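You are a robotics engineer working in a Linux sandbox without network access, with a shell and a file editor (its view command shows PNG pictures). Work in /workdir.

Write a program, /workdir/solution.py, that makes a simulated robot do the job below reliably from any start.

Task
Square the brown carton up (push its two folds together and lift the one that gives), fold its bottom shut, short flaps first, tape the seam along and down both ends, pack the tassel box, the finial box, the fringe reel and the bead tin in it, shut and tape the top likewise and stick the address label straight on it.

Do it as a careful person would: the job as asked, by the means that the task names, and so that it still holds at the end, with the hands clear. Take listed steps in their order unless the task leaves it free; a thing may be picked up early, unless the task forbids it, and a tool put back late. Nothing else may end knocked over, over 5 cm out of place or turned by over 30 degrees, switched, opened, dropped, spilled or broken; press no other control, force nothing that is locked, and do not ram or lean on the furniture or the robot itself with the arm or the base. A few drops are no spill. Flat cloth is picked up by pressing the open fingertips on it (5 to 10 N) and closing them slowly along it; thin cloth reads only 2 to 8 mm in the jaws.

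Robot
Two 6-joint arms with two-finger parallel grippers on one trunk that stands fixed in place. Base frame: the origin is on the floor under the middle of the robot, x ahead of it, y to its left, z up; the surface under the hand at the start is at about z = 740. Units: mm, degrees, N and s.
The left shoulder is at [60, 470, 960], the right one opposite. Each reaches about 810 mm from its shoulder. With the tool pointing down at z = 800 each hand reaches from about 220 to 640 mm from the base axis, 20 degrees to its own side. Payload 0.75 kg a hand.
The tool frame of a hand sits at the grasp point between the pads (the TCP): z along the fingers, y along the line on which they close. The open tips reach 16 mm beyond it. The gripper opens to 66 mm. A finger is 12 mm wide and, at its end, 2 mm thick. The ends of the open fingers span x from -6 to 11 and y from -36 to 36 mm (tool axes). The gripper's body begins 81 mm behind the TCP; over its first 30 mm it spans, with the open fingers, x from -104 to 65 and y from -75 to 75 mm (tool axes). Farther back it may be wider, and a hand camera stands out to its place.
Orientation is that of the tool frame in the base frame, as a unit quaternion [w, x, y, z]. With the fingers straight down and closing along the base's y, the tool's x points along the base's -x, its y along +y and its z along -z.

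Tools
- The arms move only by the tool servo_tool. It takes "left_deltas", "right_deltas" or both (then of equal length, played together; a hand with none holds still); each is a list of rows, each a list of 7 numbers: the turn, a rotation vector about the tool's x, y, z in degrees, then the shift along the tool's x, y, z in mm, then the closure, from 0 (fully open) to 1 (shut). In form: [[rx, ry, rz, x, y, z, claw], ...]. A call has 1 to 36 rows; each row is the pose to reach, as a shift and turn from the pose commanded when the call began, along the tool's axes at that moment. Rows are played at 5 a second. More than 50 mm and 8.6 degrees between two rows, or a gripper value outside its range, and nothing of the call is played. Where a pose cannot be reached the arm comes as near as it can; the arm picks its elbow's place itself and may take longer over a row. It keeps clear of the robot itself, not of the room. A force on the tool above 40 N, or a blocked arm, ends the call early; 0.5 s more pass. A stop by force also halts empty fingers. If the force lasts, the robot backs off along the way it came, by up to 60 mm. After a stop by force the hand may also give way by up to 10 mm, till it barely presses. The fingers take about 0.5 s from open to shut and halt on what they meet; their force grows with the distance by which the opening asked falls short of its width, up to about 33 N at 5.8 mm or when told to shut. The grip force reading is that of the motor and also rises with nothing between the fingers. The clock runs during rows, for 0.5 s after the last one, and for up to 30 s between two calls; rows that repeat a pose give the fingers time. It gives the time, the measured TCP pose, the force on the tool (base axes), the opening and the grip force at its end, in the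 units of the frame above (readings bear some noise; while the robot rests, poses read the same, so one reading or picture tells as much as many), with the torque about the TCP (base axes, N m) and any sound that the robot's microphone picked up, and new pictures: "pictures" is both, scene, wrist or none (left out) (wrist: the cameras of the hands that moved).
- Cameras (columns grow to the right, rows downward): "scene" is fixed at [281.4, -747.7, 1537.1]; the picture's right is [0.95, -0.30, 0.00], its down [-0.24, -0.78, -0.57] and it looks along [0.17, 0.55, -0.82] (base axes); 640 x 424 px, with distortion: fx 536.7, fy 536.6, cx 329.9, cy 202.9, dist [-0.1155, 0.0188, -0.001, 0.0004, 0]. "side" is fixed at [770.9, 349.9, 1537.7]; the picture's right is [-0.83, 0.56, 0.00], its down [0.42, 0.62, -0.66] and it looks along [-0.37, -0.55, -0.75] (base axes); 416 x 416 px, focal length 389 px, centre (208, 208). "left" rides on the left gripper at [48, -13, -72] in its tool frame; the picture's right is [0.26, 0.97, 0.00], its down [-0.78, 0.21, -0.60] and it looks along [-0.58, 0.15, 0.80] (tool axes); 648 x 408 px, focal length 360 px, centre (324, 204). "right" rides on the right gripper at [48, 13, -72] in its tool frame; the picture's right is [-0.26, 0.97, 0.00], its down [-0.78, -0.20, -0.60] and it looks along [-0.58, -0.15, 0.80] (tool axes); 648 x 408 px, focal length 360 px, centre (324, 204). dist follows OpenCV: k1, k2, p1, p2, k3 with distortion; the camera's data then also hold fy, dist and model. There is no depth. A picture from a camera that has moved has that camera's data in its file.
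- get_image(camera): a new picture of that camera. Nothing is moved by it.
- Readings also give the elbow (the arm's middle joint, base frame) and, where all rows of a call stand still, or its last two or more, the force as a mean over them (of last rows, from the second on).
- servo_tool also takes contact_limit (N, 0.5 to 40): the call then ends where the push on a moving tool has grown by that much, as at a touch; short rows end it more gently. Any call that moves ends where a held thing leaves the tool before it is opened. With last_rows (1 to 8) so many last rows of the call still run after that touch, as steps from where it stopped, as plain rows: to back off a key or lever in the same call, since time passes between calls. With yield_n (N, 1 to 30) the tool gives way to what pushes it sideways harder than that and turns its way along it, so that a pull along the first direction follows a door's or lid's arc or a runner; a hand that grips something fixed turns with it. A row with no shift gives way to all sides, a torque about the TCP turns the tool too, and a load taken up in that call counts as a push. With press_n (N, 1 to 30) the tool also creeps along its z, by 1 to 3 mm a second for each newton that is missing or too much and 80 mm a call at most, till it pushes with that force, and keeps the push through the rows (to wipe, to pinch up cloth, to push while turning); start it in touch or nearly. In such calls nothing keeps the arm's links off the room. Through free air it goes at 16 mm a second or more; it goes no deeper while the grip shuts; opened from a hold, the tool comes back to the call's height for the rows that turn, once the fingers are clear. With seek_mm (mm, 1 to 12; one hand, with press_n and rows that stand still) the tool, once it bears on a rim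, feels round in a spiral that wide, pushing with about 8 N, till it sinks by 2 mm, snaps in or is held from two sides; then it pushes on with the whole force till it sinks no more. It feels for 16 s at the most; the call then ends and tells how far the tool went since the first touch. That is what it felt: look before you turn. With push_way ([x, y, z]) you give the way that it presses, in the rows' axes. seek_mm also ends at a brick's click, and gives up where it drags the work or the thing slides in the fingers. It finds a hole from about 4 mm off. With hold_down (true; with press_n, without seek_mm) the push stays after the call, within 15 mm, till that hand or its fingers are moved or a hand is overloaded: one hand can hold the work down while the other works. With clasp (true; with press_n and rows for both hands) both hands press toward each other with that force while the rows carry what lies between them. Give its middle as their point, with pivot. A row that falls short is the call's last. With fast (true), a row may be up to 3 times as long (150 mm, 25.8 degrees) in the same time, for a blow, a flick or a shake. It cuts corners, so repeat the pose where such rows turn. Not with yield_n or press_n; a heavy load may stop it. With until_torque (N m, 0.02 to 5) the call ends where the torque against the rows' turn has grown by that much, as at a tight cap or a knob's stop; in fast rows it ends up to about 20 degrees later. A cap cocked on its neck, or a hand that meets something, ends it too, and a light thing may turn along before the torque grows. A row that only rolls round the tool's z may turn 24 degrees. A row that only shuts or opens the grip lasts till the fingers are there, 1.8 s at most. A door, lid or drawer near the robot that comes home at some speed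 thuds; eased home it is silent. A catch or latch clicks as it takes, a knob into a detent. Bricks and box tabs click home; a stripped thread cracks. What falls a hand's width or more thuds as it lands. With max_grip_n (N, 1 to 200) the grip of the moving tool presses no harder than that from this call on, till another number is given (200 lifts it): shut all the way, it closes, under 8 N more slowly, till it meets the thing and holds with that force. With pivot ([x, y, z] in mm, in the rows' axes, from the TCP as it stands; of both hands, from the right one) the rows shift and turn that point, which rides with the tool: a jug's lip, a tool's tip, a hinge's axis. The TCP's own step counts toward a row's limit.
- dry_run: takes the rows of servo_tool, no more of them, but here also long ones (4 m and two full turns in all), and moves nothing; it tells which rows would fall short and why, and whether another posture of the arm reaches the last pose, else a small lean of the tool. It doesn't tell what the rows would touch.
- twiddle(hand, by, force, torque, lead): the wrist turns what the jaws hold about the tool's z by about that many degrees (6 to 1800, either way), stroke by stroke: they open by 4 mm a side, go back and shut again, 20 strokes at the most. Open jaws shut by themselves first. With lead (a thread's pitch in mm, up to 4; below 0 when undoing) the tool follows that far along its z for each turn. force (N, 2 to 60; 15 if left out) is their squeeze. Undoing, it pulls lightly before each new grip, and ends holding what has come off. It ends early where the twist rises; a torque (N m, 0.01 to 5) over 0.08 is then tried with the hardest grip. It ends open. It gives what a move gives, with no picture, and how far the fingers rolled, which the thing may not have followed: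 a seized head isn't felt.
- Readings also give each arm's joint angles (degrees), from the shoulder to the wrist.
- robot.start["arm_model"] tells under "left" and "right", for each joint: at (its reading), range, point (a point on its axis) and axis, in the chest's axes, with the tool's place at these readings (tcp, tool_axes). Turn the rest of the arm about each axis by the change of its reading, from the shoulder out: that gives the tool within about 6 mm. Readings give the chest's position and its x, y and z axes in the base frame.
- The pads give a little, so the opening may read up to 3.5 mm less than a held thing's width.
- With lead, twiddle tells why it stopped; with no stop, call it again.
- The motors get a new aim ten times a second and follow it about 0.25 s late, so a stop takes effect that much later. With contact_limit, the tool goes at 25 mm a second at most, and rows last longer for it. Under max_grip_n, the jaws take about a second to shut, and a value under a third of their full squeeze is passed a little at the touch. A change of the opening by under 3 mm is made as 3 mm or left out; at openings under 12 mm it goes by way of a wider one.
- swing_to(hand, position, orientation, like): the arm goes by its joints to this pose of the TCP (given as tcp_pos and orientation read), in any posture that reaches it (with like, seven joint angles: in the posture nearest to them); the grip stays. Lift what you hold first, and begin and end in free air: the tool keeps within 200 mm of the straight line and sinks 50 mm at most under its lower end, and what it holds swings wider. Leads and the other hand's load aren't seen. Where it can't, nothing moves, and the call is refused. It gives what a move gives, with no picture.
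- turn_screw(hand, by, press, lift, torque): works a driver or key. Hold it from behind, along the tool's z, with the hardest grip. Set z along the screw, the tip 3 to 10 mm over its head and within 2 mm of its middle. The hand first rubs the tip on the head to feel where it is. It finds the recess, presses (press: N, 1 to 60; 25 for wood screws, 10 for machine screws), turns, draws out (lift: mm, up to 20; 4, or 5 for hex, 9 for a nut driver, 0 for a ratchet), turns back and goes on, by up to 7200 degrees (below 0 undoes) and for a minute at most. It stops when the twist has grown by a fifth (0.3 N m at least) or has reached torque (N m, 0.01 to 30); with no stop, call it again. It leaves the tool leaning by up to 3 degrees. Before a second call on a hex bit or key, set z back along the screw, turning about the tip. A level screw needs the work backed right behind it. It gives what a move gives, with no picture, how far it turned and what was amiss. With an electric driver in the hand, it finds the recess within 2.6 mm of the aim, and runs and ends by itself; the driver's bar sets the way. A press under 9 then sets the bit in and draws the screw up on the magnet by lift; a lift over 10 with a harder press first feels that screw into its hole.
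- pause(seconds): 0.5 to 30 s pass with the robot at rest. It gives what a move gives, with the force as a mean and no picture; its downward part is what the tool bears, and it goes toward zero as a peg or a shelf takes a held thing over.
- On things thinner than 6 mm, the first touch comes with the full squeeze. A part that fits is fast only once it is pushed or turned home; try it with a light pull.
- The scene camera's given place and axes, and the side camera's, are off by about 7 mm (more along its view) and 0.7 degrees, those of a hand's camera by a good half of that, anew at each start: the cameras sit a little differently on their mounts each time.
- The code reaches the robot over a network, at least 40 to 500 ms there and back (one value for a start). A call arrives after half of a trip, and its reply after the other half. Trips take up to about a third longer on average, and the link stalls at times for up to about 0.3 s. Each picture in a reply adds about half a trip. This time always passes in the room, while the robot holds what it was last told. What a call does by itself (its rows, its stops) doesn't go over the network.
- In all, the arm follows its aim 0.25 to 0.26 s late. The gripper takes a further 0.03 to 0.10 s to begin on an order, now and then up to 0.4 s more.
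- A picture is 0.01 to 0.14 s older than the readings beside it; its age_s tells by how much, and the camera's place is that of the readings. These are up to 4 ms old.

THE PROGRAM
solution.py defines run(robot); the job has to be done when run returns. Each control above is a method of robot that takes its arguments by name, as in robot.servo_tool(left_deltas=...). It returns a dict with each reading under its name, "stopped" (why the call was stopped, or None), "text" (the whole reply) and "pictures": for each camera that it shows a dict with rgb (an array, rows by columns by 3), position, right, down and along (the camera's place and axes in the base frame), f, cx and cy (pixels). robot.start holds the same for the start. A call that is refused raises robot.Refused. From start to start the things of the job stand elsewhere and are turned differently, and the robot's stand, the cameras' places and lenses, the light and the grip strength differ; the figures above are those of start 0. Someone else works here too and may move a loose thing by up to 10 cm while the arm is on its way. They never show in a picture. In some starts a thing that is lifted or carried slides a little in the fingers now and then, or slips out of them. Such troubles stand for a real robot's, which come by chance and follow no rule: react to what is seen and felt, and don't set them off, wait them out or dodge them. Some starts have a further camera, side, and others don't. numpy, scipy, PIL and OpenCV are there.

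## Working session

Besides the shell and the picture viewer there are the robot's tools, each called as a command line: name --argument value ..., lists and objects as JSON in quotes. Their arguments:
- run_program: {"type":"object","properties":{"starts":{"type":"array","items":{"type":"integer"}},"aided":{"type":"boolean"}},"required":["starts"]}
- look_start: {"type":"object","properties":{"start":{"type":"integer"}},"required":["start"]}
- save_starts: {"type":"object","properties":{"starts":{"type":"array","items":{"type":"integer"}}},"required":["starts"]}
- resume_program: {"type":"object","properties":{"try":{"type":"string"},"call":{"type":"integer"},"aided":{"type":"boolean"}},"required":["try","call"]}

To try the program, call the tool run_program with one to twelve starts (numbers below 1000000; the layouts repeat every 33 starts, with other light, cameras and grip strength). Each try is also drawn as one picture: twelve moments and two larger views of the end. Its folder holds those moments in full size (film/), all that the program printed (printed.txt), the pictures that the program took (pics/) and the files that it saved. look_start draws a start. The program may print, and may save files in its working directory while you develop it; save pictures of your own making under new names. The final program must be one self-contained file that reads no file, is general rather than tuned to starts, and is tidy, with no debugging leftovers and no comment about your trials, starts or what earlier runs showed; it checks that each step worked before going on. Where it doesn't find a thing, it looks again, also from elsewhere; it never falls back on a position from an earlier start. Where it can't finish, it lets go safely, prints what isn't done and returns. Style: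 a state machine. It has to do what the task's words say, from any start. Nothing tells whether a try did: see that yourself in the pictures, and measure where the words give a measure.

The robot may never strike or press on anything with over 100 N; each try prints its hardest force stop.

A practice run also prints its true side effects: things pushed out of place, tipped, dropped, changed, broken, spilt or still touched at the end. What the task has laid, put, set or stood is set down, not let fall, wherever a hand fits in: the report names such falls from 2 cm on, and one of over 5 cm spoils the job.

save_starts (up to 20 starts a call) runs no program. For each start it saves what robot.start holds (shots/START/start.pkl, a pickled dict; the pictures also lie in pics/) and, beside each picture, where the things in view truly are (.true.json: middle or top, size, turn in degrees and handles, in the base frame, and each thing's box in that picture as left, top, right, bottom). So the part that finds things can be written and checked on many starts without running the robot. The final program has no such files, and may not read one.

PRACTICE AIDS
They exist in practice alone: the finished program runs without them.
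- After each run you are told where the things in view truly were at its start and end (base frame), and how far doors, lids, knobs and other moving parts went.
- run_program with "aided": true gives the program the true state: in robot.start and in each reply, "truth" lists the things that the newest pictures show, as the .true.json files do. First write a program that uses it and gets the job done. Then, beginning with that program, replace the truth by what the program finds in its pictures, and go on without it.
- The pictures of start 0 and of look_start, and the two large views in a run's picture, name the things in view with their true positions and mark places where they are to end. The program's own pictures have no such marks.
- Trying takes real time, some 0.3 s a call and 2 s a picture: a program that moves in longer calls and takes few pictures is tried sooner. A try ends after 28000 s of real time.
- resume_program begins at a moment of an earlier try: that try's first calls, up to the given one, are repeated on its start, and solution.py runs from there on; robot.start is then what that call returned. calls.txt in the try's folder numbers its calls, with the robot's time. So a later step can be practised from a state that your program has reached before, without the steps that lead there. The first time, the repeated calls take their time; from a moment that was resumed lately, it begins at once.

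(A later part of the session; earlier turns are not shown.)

```bash
cd /workdir; cat src/10_geometry.py src/20_arms.py
```

```text
import re
from itertools import product

import cv2
import numpy as np
from numpy.lib.stride_tricks import sliding_window_view
from scipy.ndimage import map_coordinates
from scipy.optimize import least_squares
from scipy.spatial.transform import Rotation

# ---------------------------------------------------------------- geometry

TABLE = 740.0
HANDS = ("left", "right")
UP = np.array([0.0, 0.0, 1.0])


def vec(*values):
    return np.array(values, float)


def unit(v):
    return np.asarray(v, float) / np.linalg.norm(v)


def wrap(angle, period=360.0):
    return (angle + period / 2) % period - period / 2


def cos_sin(angle):
    return np.cos(np.radians(angle)), np.sin(np.radians(angle))


def heading(angle):
    return vec(*cos_sin(angle), 0)


def azimuth(v):
    return np.degrees(np.arctan2(v[1], v[0]))


def rot_x(angle):
    c, s = cos_sin(angle)
    return np.array([[1, 0, 0], [0, c, -s], [0, s, c]])


def rot_y(angle):
    c, s = cos_sin(angle)
    return np.array([[c, 0, s], [0, 1, 0], [-s, 0, c]])


def rot_z(angle):
    c, s = cos_sin(angle)
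    return np.array([[c, -s, 0], [s, c, 0], [0, 0, 1]])


def turn(rotvec):
    return cv2.Rodrigues(np.radians(np.asarray(rotvec, float)))[0]


def rotvec_of(matrix):
    return np.degrees(Rotation.from_matrix(matrix).as_rotvec())


def from_quaternion(q):
    return Rotation.from_quat([q[1], q[2], q[3], q[0]]).as_matrix()


def to_quaternion(matrix):
    x, y, z, w = Rotation.from_matrix(matrix).as_quat()
    return [float(w), float(x), float(y), float(z)]


def axes_zy(z, y):
    """Axes with the given z, and y as near to the given one as it can be."""
    z = unit(z)
    y = unit(np.asarray(y, float) - z * np.dot(y, z))
    return np.column_stack([np.cross(y, z), y, z])


def aim(towards, lean, roll=0.0):
    """Tool axes: fingers down, leaning towards an azimuth, then rolled."""
    return rot_z(towards) @ rot_y(180 - lean) @ rot_z(roll)


class Pose:
    """A place and axes; poses chain with @ and map points by being called."""

    def __init__(self, p, R=None):
        self.p = np.array(p, float)
        self.R = np.eye(3) if R is None else R

    def __matmul__(self, other):
        return Pose(self.p + self.R @ other.p, self.R @ other.R)

    def __call__(self, points):
        return np.asarray(points, float) @ self.R.T + self.p

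    def inverse(self):
        return Pose(-self.R.T @ self.p, self.R.T)

    def shifted(self, by):
        return Pose(self.p + by, self.R)

    def blend(self, other, t, about=(0, 0, 0)):
        """Part of the way to another pose; the point `about` goes straight."""
        axes = self.R @ turn(t * rotvec_of(self.R.T @ other.R))
        return Pose((1 - t) * self(about) + t * other(about) - axes @ about, axes)

    def apart(self, other):
        return np.linalg.norm(other.p - self.p), np.linalg.norm(rotvec_of(self.R.T @ other.R))

    @property
    def yaw(self):
        return azimuth(self.R[:, 0])


class Box:
    """A block round a pose, given by its half sizes."""

    def __init__(self, pose, half):
        self.pose, self.half = pose, vec(*half)

    def distance(self, points):
        """How far points lie outside; below 0 inside."""
        over = np.abs((points - self.pose.p) @ self.pose.R) - self.half
        return np.linalg.norm(np.maximum(over, 0), axis=-1) + np.minimum(over.max(-1), 0)


class Trouble(Exception):
    """A step did not work."""
# ---------------------------------------------------------------- arms

UPPER_ARM = vec(60, 0, 300)
FOREARM = 300.0
HAND_LENGTH = 199.7
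TIP = 16.0
OPENING = 66.0
JOINT_LOW = vec(-175, -104, 11.3, -175, -105, -175)
JOINT_HIGH = vec(175, 70, 178, 175, 126, 175)
STRAIGHT = 10.0  # degrees of wrist bend, under which its two rolls cannot be told apart
GIVE = vec(0.3, 0.162, 0.165, 0.9, 0.62, 2.6)  # degrees that a joint yields to one N m
DRAG = vec(0.22, 0.55, 0.40, 0.11, 0.07, 0.27)  # degrees that it trails by its friction
HAND_BALLS = np.array([(0, 0, -180, 42), (0, 0, -140, 42), (-45, 0, -108, 36), (-78, 0, -108, 36), (44, 0, -84, 34),
                       *((0, y, -96, 26) for y in (-58, -20, 20, 58))])  # x, y, z, radius
FINGER_BALLS = np.array([(0, 1, 10, 7), (0, 4, -10, 10), (0, 7, -35, 15), (0, 10, -62, 19)])
MARGIN = 30.0  # kept from everything on the way through free air


class Way:
    """A waypoint of one hand; what is left out stays, except the push, which ends."""

    def __init__(self, pose=None, gap=None, push=(0, 0, 0)):
        self.pose, self.gap, self.push = pose, gap, vec(*push)


def tip_at(point, axes):
    """The TCP pose that has the fingertips at a point."""
    return Pose(vec(*point) - TIP * axes[:, 2], axes)


class Arm:
    """One arm: its kinematics, the errors of its readings and what it was last told."""

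    def __init__(self, name):
        self.name = name
        self.side = 1 if name == "right" else -1
        self.shoulder = vec(60, -470 * self.side, 960)
        self.errors = np.zeros(15)  # joint zeros, base shift, camera shift, camera turn
        self.read = self.sent = self.goal = None
        self.gap = self.gap_goal = OPENING
        self.force = np.zeros(3)
        self.push = np.zeros(3)
        self.trail = np.zeros(6)
        self.load = (0.0, np.zeros(3))  # weight in N and its place in the tool's axes
        self.point = vec(0, 0, TIP)  # where the hand, or what it holds, pushes
        self.carried = np.zeros((0, 4))  # balls round what it holds

    def chain(self, q):
        """Joint axes, points on them and the TCP pose of the ideal arm."""
        s = self.side
        base = rot_z(s * q[0])
        elbow = self.shoulder + base @ rot_y(q[1]) @ UPPER_ARM
        fore = base @ rot_y(q[1] + q[2])
        wrist = elbow + FOREARM * fore[:, 2]
        rolled = fore @ rot_z(s * q[3])
        tool = rolled @ rot_y(q[4]) @ rot_z(s * q[5])
        axes = np.array([s * UP, base[:, 1], base[:, 1], s * fore[:, 2], rolled[:, 1], s * tool[:, 2]])
        points = np.array([self.shoulder, self.shoulder, elbow, wrist, wrist, wrist])
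        return axes, points, Pose(wrist + HAND_LENGTH * tool[:, 2], tool)

    def forward(self, q):
        return self.chain(q)[2]

    def inverse(self, pose, near=None):
        """Joint angles of the ideal arm; beyond its reach, those of the stretched arm."""
        s = self.side
        w = pose.p - HAND_LENGTH * pose.R[:, 2] - self.shoulder
        upper = np.linalg.norm(UPPER_ARM)
        kink = np.degrees(np.arctan2(UPPER_ARM[0], UPPER_ARM[2]))
        c = (w @ w - upper ** 2 - FOREARM ** 2) / (2 * upper * FOREARM)
        bend = np.arccos(np.clip(c, -1, 1))
        lift = np.arctan2(np.hypot(w[0], w[1]), w[2])
        lift -= np.arctan2(FOREARM * np.sin(bend), upper + FOREARM * np.cos(bend))
        yaw, q2, q3 = azimuth(w), np.degrees(lift) - kink, np.degrees(bend) + kink
        m = (rot_z(yaw) @ rot_y(q2 + q3)).T @ pose.R
        q4, q6 = azimuth(m[:, 2]), azimuth((-m[2, 0], m[2, 1]))
        q5 = np.degrees(np.arccos(np.clip(m[2, 2], -1, 1)))
        both = [vec(s * yaw, q2, q3, s * q4, q5, s * q6),
                vec(s * yaw, q2, q3, s * wrap(q4 + 180), -q5, s * wrap(q6 + 180))]
        if near is None:
            return min(both, key=lambda q: abs(q[3]))
        for q in both:
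            q[[3, 5]] = near[[3, 5]] + wrap(q[[3, 5]] - near[[3, 5]])
        return min(both, key=lambda q: np.abs(q - near).sum())

    def true_pose(self, q, errors=None):
        errors = self.errors if errors is None else errors
        return self.forward(q + errors[:6]).shifted(errors[6:9])

    def joints_for(self, pose, near=None):
        """The joint readings at which the tool truly has this pose."""
        zeros = self.errors[:6]
        return self.inverse(pose.shifted(-self.errors[6:9]), None if near is None else near + zeros) - zeros

    def room(self, q):
        """Degrees left to the nearest joint limit; not over 0 if the arm is stretched out."""
        return min((q + self.errors[:6] - JOINT_LOW).min(), (q - JOINT_LOW).min(), (JOINT_HIGH - q).min())

    def postures(self, poses):
        """For each way of holding the wrist, the joint angles along a path of poses."""
        plain = self.joints_for(poses[0])
        flipped = plain * vec(1, 1, 1, 1, -1, 1) + vec(0, 0, 0, 180, 0, 180)
        flipped[[3, 5]] = wrap(flipped[[3, 5]])
        tracks = []
        for q in (plain, flipped):
            track = []
            for pose in poses:
                q = self.joints_for(pose, q)
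                track.append(q)
            tracks.append(np.array(track))
        return tracks

    def track_room(self, track):
        """Degrees left to the limits along a track; a wrist that rolls fast counts as a limit."""
        jerk = np.abs(np.diff(track[:, 3], prepend=track[0, 3])).max()
        return min(min(self.room(q) for q in track), 100 - jerk)

    def best_track(self, poses):
        """The roomier posture; of two with room enough, the nearer."""
        return max(self.postures(poses), key=lambda t: min(self.track_room(t), 20) - np.abs(t[0] - self.goal).max() / 100)

    def hover(self, q, height):
        """Joint angles that have the fingertips higher up, with the wrist held as it is."""
        def miss(bends):
            tip = self.true_pose(np.r_[q[0], bends, q[3:]])((0, 0, TIP)) - target
            return [tip[2], tip @ heading(self.side * q[0]) / 2, (bends[1] - q[2]) / 10]

        if height <= 0:
            return q
        target = self.true_pose(q)((0, 0, TIP)) + height * UP
        return np.r_[q[0], least_squares(miss, q[1:3], bounds=((-100, min(25, q[2] - 1)), (90, 180))).x, q[3:]]

    def balls(self, q):
        """Middles and radii of balls that cover the forearm, the hand and what it holds."""
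        _, points, tool = self.chain(q + self.errors[:6])
        finger = FINGER_BALLS + vec(0, self.gap_goal / 2, 0, 0)
        hand = np.vstack([HAND_BALLS, finger, finger * vec(1, -1, 1, 1), self.carried])
        middles = np.vstack([np.linspace(points[2], points[3], 7), tool(hand[:, :3])]) + self.errors[6:9]
        return middles, np.r_[np.full(7, 38), hand[:, 3]]

    @property
    def pose(self):
        return self.true_pose(self.read)

    @property
    def aimed(self):
        return self.true_pose(self.goal)

    def command_for(self, q, trail, push):
        """The pose to ask for, so that the soft joints come to q and press with the push."""
        axes, points, tool = self.chain(q)
        shoulder, elbow, wrist = points[1:4]
        loads = [(1, -7.85 * UP, shoulder + 0.65 * (elbow - shoulder)),
                 (2, -3.14 * UP, elbow + 0.35 * (wrist - elbow)),
                 (3, -3.92 * UP, elbow + 0.85 * (wrist - elbow)),
                 (4, -1.08 * UP, wrist + 45 * tool.R[:, 2]),
                 (5, -5.40 * UP, wrist + tool.R @ vec(-12, 0, 105)),
                 (5, -self.load[0] * UP, tool(self.load[1])),
                 (5, -push, tool(self.point))]
        torque = np.zeros(6)
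        for last, force, place in loads:
            torque[:last + 1] += np.sum(np.cross(place - points, force) * axes, axis=1)[:last + 1] / 1000
        return self.forward(q - GIVE * torque + DRAG * trail)


class Robot:
    """Moves the hands along true poses in the base frame."""

    def __init__(self, link):
        self.link = link
        self.arms = {name: Arm(name) for name in HANDS}
        self.left, self.right = self.arms["left"], self.arms["right"]
        self.heard = []
        self.things = {"table": Box(Pose((500, 0, TABLE - 100)), (2000, 2000, 100)),
                       "platform": Box(Pose((0, 0, 783)), (215, 700, 50))}
        self.note(link.start)
        for arm in self.arms.values():
            arm.goal = arm.read

    def note(self, reply):
        for name, arm in self.arms.items():
            if name + "_tcp_pos" in reply:
                pose = Pose(reply[name + "_tcp_pos"], from_quaternion(reply[name + "_orientation"]))
                joints = np.delete(vec(*reply[name + "_joint angles"]), 2)
                arm.read, arm.read_pose = joints, pose
                arm.gap, arm.force = reply[name + "_finger_gap"], vec(*reply[name + "_ft_force"])
        self.heard += re.findall(r"\w+", " ".join(re.findall(r"heard: (.*)", reply["text"])))
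        return reply

    def swing(self, arm, q):
        """Goes by the joints through free air; also settles what the commanded pose is."""
        pose = arm.command_for(q, np.zeros(6), np.zeros(3))
        try:
            reply = self.link.swing_to(hand=arm.name, position=pose.p.tolist(), orientation=to_quaternion(pose.R),
                                       like=np.insert(q, 2, 0).tolist())
        except self.link.Refused as why:
            raise Trouble(f"the {arm.name} arm cannot swing: {why}")
        self.note(reply)
        arm.sent, arm.goal, arm.trail, arm.push = pose, q, np.zeros(6), np.zeros(3)
        if reply["stopped"]:
            arm.sent, arm.goal = arm.read_pose, arm.read
            raise Trouble(reply["stopped"])

    def plan(self, legs, speed, spin):
        """Rows of (joints, gap, push) for each hand that the legs name."""
        arms = [arm for arm in self.arms.values() if any(arm.name in leg for leg in legs)]
        now = {arm.name: (arm.goal, arm.gap_goal, arm.push) for arm in arms}
        rows = []
        for leg in legs:
            count, ends = leg.get("rows", 1), {}
            for arm in arms:
                q, gap, push = now[arm.name]
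                way = leg.get(arm.name, Way(push=push))
                start = arm.true_pose(q)
                target = start if way.pose is None else way.pose
                by_joints = not isinstance(target, Pose)
                if by_joints:
                    track = [arm.true_pose(q + t * (target - q)) for t in np.linspace(0, 1, 9)]
                    shift, angle = 8 * np.max([a.apart(b) for a, b in zip(track, track[1:])], axis=0)
                else:
                    shift, angle = start.apart(target)
                count = max(count, 5 * shift / leg.get("speed", speed), 5 * angle / leg.get("spin", spin))
                ends[arm.name] = (start, target, by_joints, gap if way.gap is None else way.gap, way.push)
            count = int(np.ceil(count - 1e-6))
            begin = dict(now)
            for t in np.arange(1, count + 1) / count:
                for arm in arms:
                    start, target, by_joints, gap, push = ends[arm.name]
                    q0, gap0, push0 = begin[arm.name]
                    if by_joints:
                        q = q0 + t * (target - q0)
                    else:
                        q = arm.joints_for(start.blend(target, t, arm.point), now[arm.name][0])
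                    if (q < JOINT_LOW - 4).any() or (q > JOINT_HIGH + 2).any():
                        raise Trouble(f"the {arm.name} arm cannot reach {np.round(arm.true_pose(q).p)}")
                    now[arm.name] = (q, gap0 + t * (gap - gap0), push0 + t * (push - push0))
                rows.append(dict(now))
        return arms, rows

    def commands(self, arms, rows):
        """The poses and gaps to ask for, in steps that one row of the servo can take."""
        steps, before = [], {arm.name: (arm.sent, arm.gap_goal) for arm in arms}
        for row in rows:
            after = {}
            for arm in arms:
                q, gap, push = row[arm.name]
                arm.trail = np.clip(arm.trail + (q - arm.goal) / (0.5 * DRAG), -1, 1)
                arm.goal, arm.gap_goal, arm.push = q, gap, push
                after[arm.name] = (arm.command_for(q, arm.trail, push), gap)
            shift, angle = np.max([before[name][0].apart(after[name][0]) for name in after], axis=0)
            count = int(max(shift / 48, angle / 8.3)) + 1
            steps += [{name: (before[name][0].blend(pose, (i + 1) / count), gap) for name, (pose, gap) in after.items()}
                      for i in range(count)]
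            before = after
        return steps

    def move(self, *legs, speed=200.0, spin=37.0, may_stop=False, **options):
        """Plays legs of the form {hand: Way}; a Way holds a pose or joint angles."""
        arms, rows = self.plan(legs, speed, spin)
        steps = self.commands(arms, rows)
        for first in range(0, len(steps), 36):
            deltas = {}
            for arm in arms:
                origin = arm.sent.inverse()
                deltas[arm.name + "_deltas"] = lines = []
                for arm.sent, gap in (step[arm.name] for step in steps[first:first + 36]):
                    delta = origin @ arm.sent
                    lines.append([*rotvec_of(delta.R).tolist(), *delta.p.tolist(),
                                  float(np.clip(1 - gap / OPENING, 0, 1))])
            reply = self.note(self.link.servo_tool(**deltas, **options))
            if reply["stopped"]:
                for arm in arms:
                    arm.sent, arm.goal, arm.push = arm.read_pose, arm.read, np.zeros(3)
                    arm.gap_goal = OPENING * (1 - deltas[arm.name + "_deltas"][-1][-1])
                if not may_stop:
                    raise Trouble(reply["stopped"])
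                break
        return reply

    def clearance(self, arm, q, other_q=None, leave_out=()):
        """The least gap from an arm to the things in the room and to the other arm, if its joints are given."""
        middles, radii = arm.balls(q)
        gaps = [box.distance(middles) for name, box in self.things.items() if name not in leave_out]
        if other_q is not None:
            theirs, their_radii = (self.right if arm is self.left else self.left).balls(other_q)
            gaps.append((np.linalg.norm(middles[:, None] - theirs, axis=2) - their_radii).min(1))
        return (np.min(gaps, axis=0) - radii).min()

    def shortfall(self, routes):
        """By how much routes that are played together come too near to anything, except about their ends."""
        tracks = {name: np.vstack([np.linspace(a, b, 8 + 24 * (i == 2)) for i, (a, b) in enumerate(zip(route, route[1:]))])
                  for name, route in routes.items()}
        worst = 0.0
        for name, track in tracks.items():
            arm, other = self.arms[name], HANDS[name == "left"]
            others = tracks.get(other, [self.arms[other].goal] * len(track))
            gaps = vec(*(self.clearance(arm, q, other_q) for q, other_q in zip(track, others)))
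            places = np.array([arm.forward(q).p for q in track])
            needed = [np.interp(np.linalg.norm(places - places[end], axis=1), (130, 230), (min(gaps[end] - 5, MARGIN), MARGIN))
                      for end in (0, -1)]
            worst = max(worst, (np.minimum(*needed) - gaps).max())
        return worst

    def route(self, arm, end):
        """Joint angles on a way up, across and down that is no higher than need be."""
        routes = []
        for level in (TABLE, 830, 900, 980, 1060, 1140, 1220):
            rise, fall = (level - arm.true_pose(q)((0, 0, TIP))[2] for q in (arm.goal, end))
            route = [arm.goal, arm.hover(arm.goal, rise / 2), arm.hover(arm.goal, rise),
                     arm.hover(end, fall), arm.hover(end, fall / 2), end]
            routes.append((self.shortfall({arm.name: route}), route))
            if routes[-1][0] == 0:
                break
        return min(routes, key=lambda pair: pair[0])[1]

    def travel(self, **paths):
        """Takes each hand through free air to the start of its path, in a posture that suits the whole path."""
        ways = {name: [way if isinstance(way, Way) else Way(way) for way in path] for name, path in paths.items()}
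        self.reach({name: Way(self.arms[name].best_track([way.pose for way in path])[0], path[0].gap)
                    for name, path in ways.items()})

    def reach(self, leg):
        """Goes to joint angles; the servo cannot pass a straight wrist, so that bit is swung."""
        routes = {name: self.route(self.arms[name], way.pose) for name, way in leg.items()}
        if len(routes) > 1 and self.shortfall(routes) > 5:
            for name in sorted(routes, key=lambda name: self.shortfall({name: routes[name]})):
                self.reach({name: leg[name]})
            return
        if self.shortfall(routes) > MARGIN - 5:
            raise Trouble(f"no free way for the {' and '.join(routes)} hand")
        legs = [{name: Way(route[i], leg[name].gap if i > 2 else None) for name, route in routes.items()
                 if i == 5 or (route[i] != route[i - 1]).any()} for i in range(1, 6)]
        before, beyond = {}, {}
        for name, (_, _, start, end, _, _) in routes.items():
            if start[4] * end[4] < 0 or min(abs(start[4]), abs(end[4])) < STRAIGHT - 1:
                span = end[4] - start[4] or 1e-3
                first, last = np.clip(sorted((bend - start[4]) / span for bend in (-STRAIGHT, STRAIGHT)), 0, 1)
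                beyond[name] = start + last * (end - start)
                before[name] = Way(start + first * (end - start), leg[name].gap)
        if beyond:
            self.move(*filter(None, legs[:2]), {**legs[2], **before})
            for name, q in beyond.items():
                self.swing(self.arms[name], q)
            legs = legs[2:]
        self.move(*filter(None, legs))

    def go(self, arm, *ways, **options):
        return self.move(*({arm.name: way if isinstance(way, Way) else Way(way)} for way in ways), **options)

    def set_gap(self, arm, gap, rows=3, **options):
        return self.move({arm.name: Way(gap=gap, push=arm.push)}, {"rows": rows}, **options)
```

```bash
cd /workdir; cat src/30_seeing.py src/35_things.py
```

```text
# ---------------------------------------------------------------- seeing
# A thing is a set of convex parts. It is first spotted by its colour; then its outline is fitted to the pictures.

FINGERS_IN_VIEW = (((0, 78), (212, 78), (240, 115), (232, 155), (105, 408), (0, 408)),
                   ((408, 185), (425, 146), (458, 143), (648, 232), (648, 408), (428, 408)))  # open; left camera
TINTS = {"table": ((110, 205), (0.06, 0.52), (0.08, 1)), "tan": ((17, 47), (0.2, 0.6), (0.25, 1)),
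         "purple": ((235, 305), (0.14, 1), (0.12, 1)), "yellow": ((45, 75), (0.24, 1), (0.2, 1)),
         "red": ((335, 14), (0.25, 1), (0.2, 1)), "white": ((0, 360), (0, 0.2), (0.6, 1))}  # hue, saturation, value
ERROR_SPREAD = vec(1.5, 0.6, 0.6, 3, 1.2, 1.5, 5, 5, 3, 3, 3, 3, 0.3, 0.3, 0.3)
CELL = 2.5  # of the map of the table
MAP_X, MAP_Y = np.arange(130, 830, CELL), np.arange(-880, 520, CELL)
CORNERS = np.array(list(product((-1.0, 1.0), repeat=3)))


def block(middle, size):
    return vec(*middle) + CORNERS * vec(*size) / 2


def drum(middle, size):
    return vec(*middle) + np.array([(*cos_sin(a), z) for a in range(0, 360, 15) for z in (-1, 1)]) * vec(*size) / 2


def covered(size, parts, margin=0):
    """The mask that convex sets of pixels cover."""
    mask = np.zeros(size, np.uint8)
    for pixels in parts:
        cv2.fillConvexPoly(mask, cv2.convexHull(np.round(np.clip(pixels, -9e3, 9e3) * 8).astype(np.int32)), 1, shift=3)
    return cv2.dilate(mask, np.ones((2 * margin + 1,) * 2, np.uint8)) > 0


def sample(image, pixels, order=0, outside=0):
    return map_coordinates(image, [pixels[..., 1], pixels[..., 0]], order=order, cval=outside)


class Shot:
    """A picture of a hand's camera."""

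    def __init__(self, arm, picture, other_balls):
        self.arm, self.joints = arm, arm.read
        axes = np.column_stack([picture[name] for name in ("right", "down", "along")])
        self.mount = arm.forward(arm.read).inverse() @ Pose(picture["position"], axes)
        self.focal, self.centre = picture["f"], vec(picture["cx"], picture["cy"]) - 0.5
        self.rgb = cv2.GaussianBlur(np.float32(picture["rgb"]) / 255, (0, 0), 0.7)
        self.hsv = cv2.cvtColor(self.rgb, cv2.COLOR_RGB2HSV)
        self.size = self.rgb.shape[:2]
        fingers = covered(self.size, [vec(*corners) for corners in FINGERS_IN_VIEW])[:, ::-arm.side]
        self.free = ~fingers & ~self.cover([block(middle, [1.8 * radius] * 3) for middle, radius in zip(*other_balls)], 6)

    def camera(self):
        errors = self.arm.errors
        return self.arm.true_pose(self.joints) @ Pose(self.mount.p + errors[9:12], turn(errors[12:]) @ self.mount.R)

    def depth(self, points):
        return self.camera().inverse()(points)[..., 2]

    def project(self, points, camera=None):
        local = (camera or self.camera()).inverse()(points)
        return self.focal * local[..., :2] / np.maximum(local[..., 2:], 20) + self.centre

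    def cover(self, parts, margin=0):
        camera = self.camera()
        ahead = [part for part in parts if camera.inverse()(part)[:, 2].max() > 30]
        return covered(self.size, [self.project(part, camera) for part in ahead], margin)

    def tinted(self, tint):
        (low, high), *others = TINTS[tint]
        hue, *rest = np.moveaxis(self.hsv, 2, 0)
        mask = (hue >= low) & (hue <= high) if low < high else (hue >= low) | (hue <= high)
        for channel, (least, most) in zip(rest, others):
            mask &= (channel >= least) & (channel <= most + 1e-3)
        return mask


class Thing:
    """Convex parts that follow from a few values: x, y, yaw and maybe more, each known to within its spread.

    It stands out against the table, unless it has a tint of its own to go by. Its last `loose` parts are not fitted.
    """

    def __init__(self, shape, values, spread=(100, 100, 30), tint=None, loose=0):
        self.shape, self.tint, self.loose = shape, tint, loose
        self.values, self.guess, self.spread = vec(*values), vec(*values), vec(*spread)

    def parts(self):
        return self.shape(*self.values)

    @property
    def place(self):
        return Pose((*self.values[:2], TABLE), rot_z(self.values[2]))


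def rigid(parts):
    """The shape of a thing whose parts are given round the middle of its foot."""
    return lambda x, y, yaw: [Pose((x, y, TABLE), rot_z(yaw))(part) for part in parts]


def spot(shots, marks, tint, yaws):
    """Where marks of a tint, on a ground of another, fit the pictures best: the score up to 1, and x, y, yaw."""
    height = TABLE + np.mean([mark[:, 2].max() for mark in marks])
    grid = np.stack([*np.meshgrid(MAP_X, MAP_Y), np.full((len(MAP_Y), len(MAP_X)), height)], -1)
    votes, counts = np.zeros((2, *grid.shape[:2]), np.float32)
    for shot in shots:
        pixels = shot.project(grid)
        seen = sample(shot.free, pixels) & (shot.depth(grid) > 30)
        votes += seen * (2.0 * sample(shot.tinted(tint), pixels) - 1)
        counts += seen
    votes /= np.maximum(counts, 1)
    half = int(max(np.linalg.norm(mark[:, :2], axis=1).max() for mark in marks) / CELL) + 7
    found = []
    for yaw in yaws:
        outline = [(mark @ rot_z(yaw).T)[:, :2] / CELL + half for mark in marks]
        inside, wider = (covered((2 * half + 1,) * 2, outline, margin) for margin in (0, 5))
        ring = wider & ~inside
        scores = cv2.filter2D(votes, -1, (inside / inside.sum() - ring / ring.sum()) / 2, borderType=cv2.BORDER_CONSTANT)
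        _, score, _, (column, row) = cv2.minMaxLoc(scores)
        found.append((score, (MAP_X[column], MAP_Y[row], yaw)))
    return max(found)


class Sighting:
    """Where a picture shows the outline of a thing, sought within a reach in pixels of where it should be."""

    def __init__(self, shot, thing, reach, others=()):
        self.shot, self.thing = shot, thing
        parts = thing.parts()
        corners = np.vstack(parts)
        pixels, depths = shot.project(corners), shot.depth(corners)
        ends, shares, first = [np.zeros((0, 2), int)], [np.zeros(0)], 0
        for part in parts[:len(parts) - thing.loose]:
            hull = first + cv2.convexHull(np.float32(pixels[first:first + len(part)]), returnPoints=False).ravel()
            first += len(part)
            for a, b in zip(hull, np.roll(hull, -1)):
                length = np.linalg.norm(pixels[b] - pixels[a])
                if min(depths[[a, b]]) > 50 and length > 3:
                    count = max(int(length / 8), 1)
                    ends.append(np.tile((a, b), (count, 1)))
                    shares.append((np.arange(count) + 0.5) / count)
        self.ends, self.shares = np.vstack(ends), np.concatenate(shares)
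        along = pixels[self.ends[:, 1]] - pixels[self.ends[:, 0]]
        self.normals = along[:, ::-1] * (1, -1) / np.linalg.norm(along, axis=1, keepdims=True)
        self.found = shot.project(self.points(corners))
        free = shot.free & ~shot.cover([part for other in others for part in other.parts()], 3)
        own = shot.cover(parts)
        self.keep(np.all([sample(free & ~own, self.found + step * self.normals) for step in (2.5, 5)], axis=0))
        self.sought = len(self.found)
        self.search(reach, free)

    def keep(self, which):
        self.ends, self.shares, self.normals, self.found = (
            field[which] for field in (self.ends, self.shares, self.normals, self.found))

    def search(self, reach, free):
        """Moves each point to the nearest step from the thing to its ground, and there to the colour between them."""
        shot, tint = self.shot, self.thing.tint
        ground = ~shot.tinted(tint) if tint else shot.tinted("table")
        steps = np.arange(-reach - 3, reach + 4)
        lines = self.found[:, None] + (steps[:, None] + 0.5) * self.normals[:, None]
        outside, inside = (sliding_window_view(sample(mask & free, lines), 7, axis=1) for mask in (ground, ~ground))
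        edges = inside[..., :3].all(2) & outside[..., 3:].all(2)
        nearest = np.argmin(np.abs(steps[3:-3]) + 1e3 * ~edges, axis=1)
        self.found = self.found + steps[3:-3][nearest, None] * self.normals
        self.keep(edges.any(1))
        fine = np.arange(-3, 3.1, 0.5)
        for _ in range(2):
            lines = self.found[:, None] + fine[:, None] * self.normals[:, None]
            colours = np.stack([sample(shot.rgb[..., channel], lines, 1) for channel in range(3)], -1)
            step = colours[:, 0] - colours[:, -1]
            share = ((colours - colours[:, -1:]) * step[:, None]).sum(2) / ((step ** 2).sum(1, keepdims=True) + 1e-6)
            self.found = self.found + (np.clip(share, 0, 1).sum(1, keepdims=True) - len(fine) / 2) / 2 * self.normals

    def points(self, corners):
        shares = self.shares[:, None]
        return (1 - shares) * corners[self.ends[:, 0]] + shares * corners[self.ends[:, 1]]

    def misses(self, camera=None, corners=None):
        """By how many pixels the thing's outline lies outside what the picture shows."""
        points = self.points(np.vstack(self.thing.parts()) if corners is None else corners)
        return ((self.shot.project(points, camera) - self.found) * self.normals).sum(1)


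def nudged(values, compute):
    """What is computed with each of the values made a hundredth greater in turn."""
    results = []
    for i in range(len(values)):
        values[i] += 0.01
        results.append(compute())
        values[i] -= 0.01
    return results


def adjust(sightings, scale, arms=()):
    """Moves the things, and the errors of these arms, till the outlines fit; misses beyond the scale count little."""
    sightings = [sighting for sighting in sightings if len(sighting.found)]
    unknowns = {arm: (arm.errors, np.zeros(len(ERROR_SPREAD)), ERROR_SPREAD) for arm in arms}
    unknowns.update({s.thing: (s.thing.values, s.thing.guess, s.thing.spread) for s in sightings})
    if not sightings:
        return
    bounds = np.cumsum([0, *(len(values) for values, _, _ in unknowns.values())])
    columns = {owner: np.arange(low, high) for owner, low, high in zip(unknowns, bounds, bounds[1:])}
    for _ in range(3):
        values, guess, spread = (np.concatenate(field) for field in zip(*unknowns.values()))
        matrix, slope = np.diag(spread ** -2.0), (values - guess) / spread ** 2
        shapes = {thing: [np.vstack(parts) for parts in (thing.parts(), *nudged(thing.values, thing.parts))]
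                  for thing in {s.thing for s in sightings}}
        cameras = {shot: [shot.camera(), *(nudged(shot.arm.errors, shot.camera) if shot.arm in arms else ())]
                   for shot in {s.shot for s in sightings}}
        for s in sightings:
            (camera, *other_cameras), (corners, *other_corners) = cameras[s.shot], shapes[s.thing]
            misses = s.misses(camera, corners)
            changes = 100 * (np.array([*(s.misses(camera, other) for other in other_corners),
                                       *(s.misses(other, corners) for other in other_cameras)]) - misses)
            which = np.r_[columns[s.thing], columns.get(s.shot.arm, np.zeros(0, int))]
            weighted = changes / (1 + (misses / scale) ** 2) / max(scale, 1.5) ** 2
            matrix[np.ix_(which, which)] += weighted @ changes.T
            slope[which] += weighted @ misses
        step = np.linalg.solve(matrix, slope)
        for owner, (values, _, _) in unknowns.items():
            values -= step[columns[owner]]
    return matrix, columns


def fit(shots, things, reaches=(24, 12, 6, 4), arms=(), others=()):
    """Fits things to pictures, coarse to fine; gives the last sightings."""
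    for reach in reaches:
        sightings = [Sighting(shot, thing, reach, [other for other in (*things, *others) if other is not thing])
                     for shot in shots for thing in things]
        adjust(sightings, reach / 4, arms)
    return sightings


def agreement(sightings):
    """The number of outline points that lie where the pictures show an edge, and their share."""
    near = sum(int((np.abs(sighting.misses()) < 2).sum()) for sighting in sightings)
    return near, near / max(sum(sighting.sought for sighting in sightings), 1)


def view(arm, eye, target, roll=0.0):
    """The hand's pose that has its camera at the eye, with the target between and above the fingertips."""
    along, right = unit((-0.58, -0.15 * arm.side, 0.8)), unit((-0.26 * arm.side, 0.97, 0))
    mount = Pose((48, 13 * arm.side, -72), axes_zy(along, np.cross(along, right)))
    sight = vec(*target) - vec(*eye)
    outward = heading(azimuth(vec(*target) - arm.shoulder) + roll)
    return Pose(eye, axes_zy(sight, outward + UP)) @ Pose((0, 0, 0), rot_x(-10)) @ mount.inverse()
# ---------------------------------------------------------------- the things of the job
# The carton's frame: origin amid the walls, x to the left wall, y to the back wall, z to the top.
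# Any other thing's frame: origin amid its foot, x along its length, z up.

LENGTH, WIDTH, CARD, FLAP, SLOT = 240.0, 170.0, 3.5, 85.0, 3.0  # inside measures; the card's thickness
LONG_HINGE, SHORT_HINGE = 51.0, 47.0  # from the walls' middle
FLAT = 2.0  # degrees between the walls of the flat carton
GOODS = {"tassel box": (90, 48, 30), "finial box": (75, 45, 35), "fringe reel": (54, 54, 38), "bead tin": (54, 54, 34)}
LABEL = (114.0, 76.0, 75.3)  # the third is its height on the feeder; its x runs from the free end onto the feeder


def carton_parts(carton, wall=90.0, top=(0, 0, 0, 0), bottom=(0, 0, 0, 0)):
    """Walls and flaps, going round from the front over the left; a flap's angle is 0 in line with its wall."""
    parts = []
    for i, way in enumerate((0, 180 - wall, 180, -wall)):
        length, depth, hinge = (WIDTH, LENGTH, SHORT_HINGE) if i % 2 else (LENGTH, WIDTH, LONG_HINGE)
        inward = heading((180 - wall, 180, -wall, 0)[i])
        side = carton @ Pose(-depth / 2 * inward, rot_z(way)) @ Pose((0, -CARD / 2, 0))
        parts.append(side(block((0, 0, 0), (length, CARD, 2 * hinge))))
        for sign, angle in ((1, top[i]), (-1, bottom[i])):
            flap = side @ Pose((0, 0, sign * hinge), rot_x(-sign * angle))
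            parts.append(flap(block((0, 0, sign * FLAP / 2), (length - 2 * SLOT, CARD, FLAP))))
    return parts


def lying_pose(x, y, yaw, wall):
    """The carton's pose when its front wall lies on the table, with its middle at x, y."""
    c, s = cos_sin(wall)
    return Pose((x, y, TABLE), rot_z(yaw)) @ Pose((-c * WIDTH / 2, 0, CARD + s * WIDTH / 2), rot_x(90))


def lying_shape(x, y, yaw, wall=FLAT):
    return carton_parts(lying_pose(x, y, yaw, wall), wall)


def good_parts(name):
    size = GOODS[name]
    return [(block if size[0] > size[1] else drum)((0, 0, size[2] / 2), size)]


GUN_PARTS = [drum((32, 7.5, 29), (110, 110, 48)), block((-91.5, -17, 29), (123, 26, 30)),
             block((-20, -20, 24), (44, 50, 48)), block((90, -30, 27), (130, 76, 54))]
LABEL_PARTS = [block((0, 0, LABEL[2]), (*LABEL[:2], 0.1)), block((26, 0, 37.5), (118, 120, 75))]
# name: its shape, the marks and their tint by which it is spotted, the yaws that it may have
LOOKS = {
    "carton": (lying_shape, [block((-WIDTH / 2, 0, 5), (LENGTH + WIDTH, 268, 10))], "tan", range(45, 136, 3)),
    "tape gun": (rigid(GUN_PARTS), [drum((32, 7.5, 29), (72, 72, 50)), GUN_PARTS[1]], "red", range(-180, 180, 5)),
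    "label": (rigid(LABEL_PARTS[:1]), LABEL_PARTS[:1], "white", range(-85, 91, 5)),
    "tassel box": (rigid(good_parts("tassel box")), good_parts("tassel box"), "purple", range(0, 180, 10)),
    "finial box": (rigid(good_parts("finial box")), good_parts("finial box"), "yellow", range(0, 180, 10)),
    "fringe reel": (rigid(good_parts("fringe reel")), good_parts("fringe reel"), "tan", (0,)),
    "bead tin": (rigid(good_parts("bead tin")), [drum((0, 0, 17), (48, 48, 34))], "white", (0,)),
}


def find(shots, name):
    """A rough guess of a thing that the pictures show, and how well it shows."""
    shape, marks, tint, yaws = LOOKS[name]
    score, values = spot(shots, marks, tint, yaws)
    spread = (100, 100, 30 if len(yaws) > 1 else 0.01)
    return score, Thing(shape, values, spread, tint if name == "label" else None, 2 if name == "tape gun" else 0)
```

```bash
cd /workdir; cat src/40_carton.py src/50_tape.py
```

```text
# ---------------------------------------------------------------- handling the carton
# The seam's frame: origin amid the upper opening at the long flaps' hinges, x along the seam, z up.

CLASP = 18.0  # N
CRADLE = 22.0  # degrees from the carton's length at which a hand meets a corner


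def seam_of(carton):
    return Pose(carton.p + LONG_HINGE * UP, rot_z(carton.yaw))


def raised(way, by):
    return Way(way.pose.shifted(by * UP), gap=way.gap)


def place_carton(robot, carton, top=FLAP, bottom=0.0):
    """Tells the robot where the carton stands, with so much of its flaps standing out at either opening."""
    half = (LENGTH / 2 + CARD, WIDTH / 2 + CARD, LONG_HINGE + (top + bottom) / 2)
    robot.things["carton"] = Box(carton @ Pose((0, 0, (top - bottom) / 2)), half)


def carry_carton(robot, start, end, height, way, styles, force, say=None):
    """Takes the carton between both hands from one pose to the other; each hand holds in the style that suits it."""
    def worth(arm, style):
        track = arm.best_track([way(arm, carton, 0, *style) for carton in (start, *between[::2], end)])
        free = min(robot.clearance(arm, q, leave_out=("carton",)) for q in track)
        measures = vec(arm.track_room(track), 0.7 * free, np.abs(track[:, 4]).min() - 5)
        return min(*measures, 15) + np.minimum(measures, 40).sum() / 100

    def both(carton, push=0.0, out=0.0, **pace):
        poses = {name: way(arm, carton, out, *chosen[name]) for name, arm in robot.arms.items()}
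        across = unit(poses["right"]((0, 0, TIP)) - poses["left"]((0, 0, TIP)))
        return {"left": Way(poses["left"], OPENING, push * across), "right": Way(poses["right"], OPENING, -push * across), **pace}

    shift, angle = start.apart(end)
    between = [start.blend(end, t) for t in np.linspace(0, 1, int(max(angle / 5.5, shift / 14)) + 2)]
    between = [Pose((*carton.p[:2], height), carton.R) for carton in between]
    chosen = {name: max(styles, key=lambda style: worth(arm, style)) for name, arm in robot.arms.items()}
    carrying = [both(carton, force) for carton in between]
    if say: print(chosen,[worth(a,chosen[n]) for n,a in robot.arms.items()])
    robot.travel(**{name: [leg[name] for leg in (both(start, out=25), *carrying, both(end))] for name in HANDS})
    legs=[both(start, speed=40), both(start, force, rows=3), both(between[0], force, speed=80), *carrying[1:],
               both(end.shifted(min(height - end.p[2], 15) * UP), force, speed=100), both(end, force, speed=30),
               both(end, rows=3), both(end, out=25, speed=50)]
    if say:
        for a,b in ((0,-4),): robot.move(*legs[a:b]); say(str(b))
        legs=legs[-4:]
    robot.move(*legs)


def turn_carton(robot, start, end, twists, spot, say=None):
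    """Clasps the carton at a spot (y, z) of its end walls, lifts it and turns it about its length.

    Only fingers that are nearly square to the wall bear on their rubber; the twists are about the carton's x.
    """
    def way(arm, carton, out, roll, twist):
        point = (-arm.side * (LENGTH / 2 + CARD + 1 + out), *spot)
        downward = (carton.R @ rot_x(twist))[2, 2]
        return carton @ tip_at(point, rot_x(twist) @ aim(90 - 90 * arm.side, 90 - 12 * downward, roll))

    carry_carton(robot, start, end, 925, way, list(product((0, 180), twists)), CLASP, say)


def slide_carton(robot, start, end, force, say=None):
    """Cradles two opposite corners of the standing carton between open fingers and slides it over the table."""
    def way(arm, carton, out, pitch, roll):
        hand = Pose(carton.p + 22 * UP, rot_z(carton.yaw + 90 + 90 * arm.side))
        c, s = cos_sin(CRADLE)
        corner = vec(LENGTH / 2 + CARD, -WIDTH / 2 - CARD, 0)
        point = corner + OPENING / 2 * vec(-s, c, 0) + (out + 6 * cos_sin(pitch)[1]) * heading(-CRADLE)
        return hand @ tip_at(point, aim(180 - CRADLE, 90 - pitch, roll))

    carry_carton(robot, start, end, start.p[2], way, list(product((15, 24, 32), (0, 180))), force, say)


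def flap_way(seam, inward, angle, radius, axes, off, gap, push=0.0, along=0.0):
    """Fingertips on the outside of the flap that folds towards the azimuth `inward` of the seam's frame."""
    n = heading(inward)
    hinge = -n * LENGTH / 2 + (SHORT_HINGE - LONG_HINGE) * UP if inward % 180 == 0 else -n * WIDTH / 2
    c, s = cos_sin(angle)
    outward = s * UP - c * n
    point = hinge + radius * (s * n + c * UP) + (CARD + off) * outward + vec(along, 0, 0)
    return Way(seam @ tip_at(point, axes), gap=gap, push=-push * seam.R @ outward)


def play(robot, legs, **options):
    """Travels to the first leg and plays the others."""
    robot.travel(**{name: [leg[name] for leg in legs if name in leg] for name in HANDS if name in legs[0]})
    return robot.move(*legs[1:], **options)


def fold_short_flaps(robot, seam):
    """Bends both short flaps right down inside, so that they spring back to about level."""
    def both(angle, off=None, push=1.0):
        lean = np.interp(angle, (60, 90, 168), (35, 30, 1))
        off = np.interp(angle, (60, 168), (3, 6)) if off is None else off
        push *= np.interp(angle, (0, 25, 110, 168), (0, 3, 4, 7))
        return {"left": flap_way(seam, 180, angle, 50, aim(180, lean), off, 20, push),
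                "right": flap_way(seam, 0, angle, 50, aim(0, lean, 180), off, 20, push)}

    above = {name: raised(way, 75) for name, way in both(0, 35).items()}
    down = [both(angle) for angle in (*range(0, 166, 15), 168)]
    robot.travel(**{name: [above[name], *(leg[name] for leg in down)] for name in HANDS})
    robot.move(both(0, 20))
    robot.move(*down, speed=50, spin=20)
    robot.move(*(both(angle, push=0) for angle in range(150, 44, -15)),
               {name: raised(way, 70) for name, way in both(45).items()}, speed=90)


def long_way(seam, name, angle, radius=66, push=0.0, off=4.0):
    """The left hand folds the long flap on the far side, the right hand the near one."""
    inward, towards = (90, 155) if name == "left" else (-90, -25)
    return flap_way(seam, inward, angle, radius, aim(towards, 55), off, 0, push)


def hold_way(seam, height, gap, push=0.0):
    """The left fingertips astride the seam, on both long flaps."""
    return Way(seam @ tip_at((50, 0, height + 7), aim(180, 40)), gap=gap, push=-push * UP)


def fold_long_flaps(robot, seam, say=lambda t: None):
    """Starts each long flap while the other hand backs the carton up, low on its flap; then folds both flat."""
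    def both(left, right):
        return {"left": long_way(seam, "left", *left), "right": long_way(seam, "right", *right)}

    above = {name: raised(long_way(seam, name, 0, off=25), 60) for name in HANDS}
    first = [both((0, 36, 0), (0, 66, 0)), both((4, 36, 5), (10, 66, 5)), both((8, 36, 9), (20, 66, 9)),
             both((8, 36, 8), (35, 66, 9)), both((6, 36, 6), (50, 66, 9)), both((4, 36, 3), (60, 66, 9))]
    second = [both((0, 66, 0), (45, 36, 5)), both((10, 66, 5), (45, 36, 8)), both((20, 66, 9), (45, 36, 12)),
              both((35, 66, 9), (45, 36, 11)), both((50, 66, 9), (50, 45, 10))]
    flat = [both((angle, 66, 9), (angle, 66, 9)) for angle in (62, 76, 90)]
    robot.travel(left=[above["left"], *(leg["left"] for leg in first + flat), hold_way(seam, 0, 34)],
                 right=[above["right"], *(leg["right"] for leg in first + flat)])
    robot.move(both((0, 36, 0, 15), (0, 66, 0, 15)))
    robot.move(*first, speed=45); say('first')
    robot.move(*second, speed=45); say('second')
    robot.move(*flat, speed=45); say('flat')
    robot.go(robot.left, *(long_way(seam, "left", angle, push=push) for angle, push in ((70, 5), (45, 0), (30, 0))),
             hold_way(seam, 70, OPENING), speed=90)
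    robot.go(robot.left, hold_way(seam, 45, OPENING), hold_way(seam, 20, 50, 5), hold_way(seam, 0, 34, 10), speed=50)
    right = long_way(seam, "right", 90)
    robot.move({"left": hold_way(seam, 0, 34, 22), "right": right, "rows": 4},
               {"right": Way(right.pose.shifted(seam.R @ vec(-70, 30, 100)))})
# ---------------------------------------------------------------- the tape gun
# The gun's frame, as it lies on its side: x to the nose, z up.

ROLLER = vec(141.5, -50.5, 0)
ROLLER_RADIUS = 12.0
GUN_WEIGHT = 4.5
HANDLE_HOLD = (-42, -17, -11)


def gun_grip(arm, gun):
    """The hand's pose in the gun's frame and the joints for it, with the wrist bent the way that taping needs."""
    for lean, twist in ((lean, twist) for lean in (36, 43, 29, 50) for twist in (0, 3, -3, 6, -6)):
        tracks = arm.postures([gun @ tip_at(HANDLE_HOLD, aim(twist, lean, 180))])
        q = max((track[0] for track in tracks), key=lambda q: q[4])
        if q[4] > 15 and arm.room(q) > 5:
            return tip_at(HANDLE_HOLD, aim(0, lean, 180)), q
    raise Trouble("the tape gun is out of reach")


def take_gun(robot, gun):
    arm = robot.right
    grip, q = gun_grip(arm, gun)
    robot.reach({"right": Way(arm.hover(q, 200), OPENING)})
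    robot.go(arm, *(arm.hover(q, height) for height in (120, 60, 25, 0)), speed=120)
    robot.set_gap(arm, 0, rows=5)
    arm.load, arm.point = (GUN_WEIGHT, grip.inverse()((10, 0, 0))), grip.inverse()(ROLLER)
    robot.go(arm, *(arm.hover(q, height) for height in (25, 60, 120, 250)), speed=120)
    return grip, q


def roller_way(seam, grip, x, z, tilt, normal=0.0, press=0.0, pull=0.0):
    """The roller's axis at x, z from the middle of the shut face, the handle `tilt` over the way it goes."""
    c, s = cos_sin(tilt)
    axes = np.array([[-c, -s, 0], [0, 0, 1], [-s, c, 0]])
    gun = Pose(vec(x, -3, z + CARD / 2) - axes @ ROLLER, axes)
    c, s = cos_sin(normal)
    return Way(seam @ gun @ grip, push=seam.R @ (press * vec(c, 0, -s) + pull * vec(s, 0, c)))


def steady_way(seam, height, push=0.0, brace=0.0):
    """The left fingertips on the far long flap, out of the gun's way."""
    return Way(seam @ tip_at((75, -62, height + 7), aim(125, 48)), gap=20, push=seam.R @ vec(brace, 0, -push))


def tape_seam(robot, seam, grip, say=lambda t: None):
    """One strip: up the right end, along the seam and down the left end, where lifting the gun cuts it.

    The gun twists in the fingers unless it pushes lengthwise, so it is turned in the air at each edge.
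    """
    def roller(*spec):
        return roller_way(seam, grip, *spec)

    left, right = robot.left, robot.right
    wall, leg, top = LENGTH / 2 + CARD + ROLLER_RADIUS, -60, ROLLER_RADIUS
    robot.travel(right=[roller(-175, 90, 110), roller(-wall, leg, 132), roller(0, top, 80), roller(wall, leg, 28)])
    robot.go(right, roller(-165, 0, 125), roller(-150, leg, 132))
    robot.heard.clear()
    holding = left.pose((0, 0, TIP))
    robot.move({"right": roller(-wall, leg, 132)},
               {"right": roller(-wall, leg, 132, 0, 11), "rows": 4},
               {"right": roller(-wall, 0, 144, 0, 11)}, speed=30); say('wall')
    robot.move({"right": roller(-126, 14, 144, 0, 5)},
               {"right": roller(-116, 26, 138)}, speed=30); say('edge')
    along = seam.R[:, 0]
    seam = seam.shifted(along * 0.6 * np.clip((left.pose((0, 0, TIP)) - holding) @ along, -12, 12))
    robot.go(right, roller(-112, 27, 84), roller(-111, 23, 84)); say('air')
    robot.move({"right": roller(-111, top, 84, 90, 6), "rows": 5}, {"rows": 2},
               {"right": roller(-10, top, 80, 90, 6, 1)}, speed=40); say('mid')
    longer = (seam.inverse() @ right.pose @ grip.inverse())(ROLLER)[2] - top - CARD / 2
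    grip = grip.shifted(vec(-np.clip(longer, -6, 6), 0, 0))
    robot.go(left, hold_way(seam, 30, 34), steady_way(seam, 30), steady_way(seam, 0), speed=100)
    robot.move({"left": steady_way(seam, 0, 22), "rows": 3}, {"right": roller(110, top, 78, 90, 7, 1)},
               {"right": roller(128, 9, 78, 90, 7, 1)}, {"right": roller(146, 6, 78)}, speed=40); say('far')
    robot.go(right, roller(146, -4, 18)); say('air')
    robot.move({"right": roller(wall, -4, 18), "rows": 2},
               {"right": roller(wall, -4, 18, 180, 11), "left": steady_way(seam, 0, 22, 2), "rows": 5}, {"rows": 2}, speed=30); say('touch')
    robot.move({"right": roller(wall, leg, 28, 180, 11)}, {"rows": 2}, speed=30); say('down')
    unbroken = "rip" in robot.heard and "snap" not in robot.heard
    robot.move({"right": roller(148, leg + 5, 32), "left": steady_way(seam, 0, 10), "rows": 3},
               {"right": roller(168, -20, 45)}, {"right": roller(165, 45, 55)}, {"right": roller(90, 110, 70)},
               {"right": roller(-20, 140, 85), "left": steady_way(seam, 80)}, speed=120)
    return unbroken


def return_gun(robot, q):
    arm = robot.right
    robot.reach({"right": Way(arm.hover(q, 250))})
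    robot.go(arm, *(arm.hover(q, height) for height in (120, 60, 25)), speed=120)
    robot.go(arm, arm.hover(q, 0), speed=30)
    arm.load, arm.point = (0.0, np.zeros(3)), vec(0, 0, TIP)
    robot.move({"right": Way(gap=OPENING), "rows": 4})
    robot.go(arm, *(arm.hover(q, height) for height in (25, 60, 120, 200)), speed=120)
```

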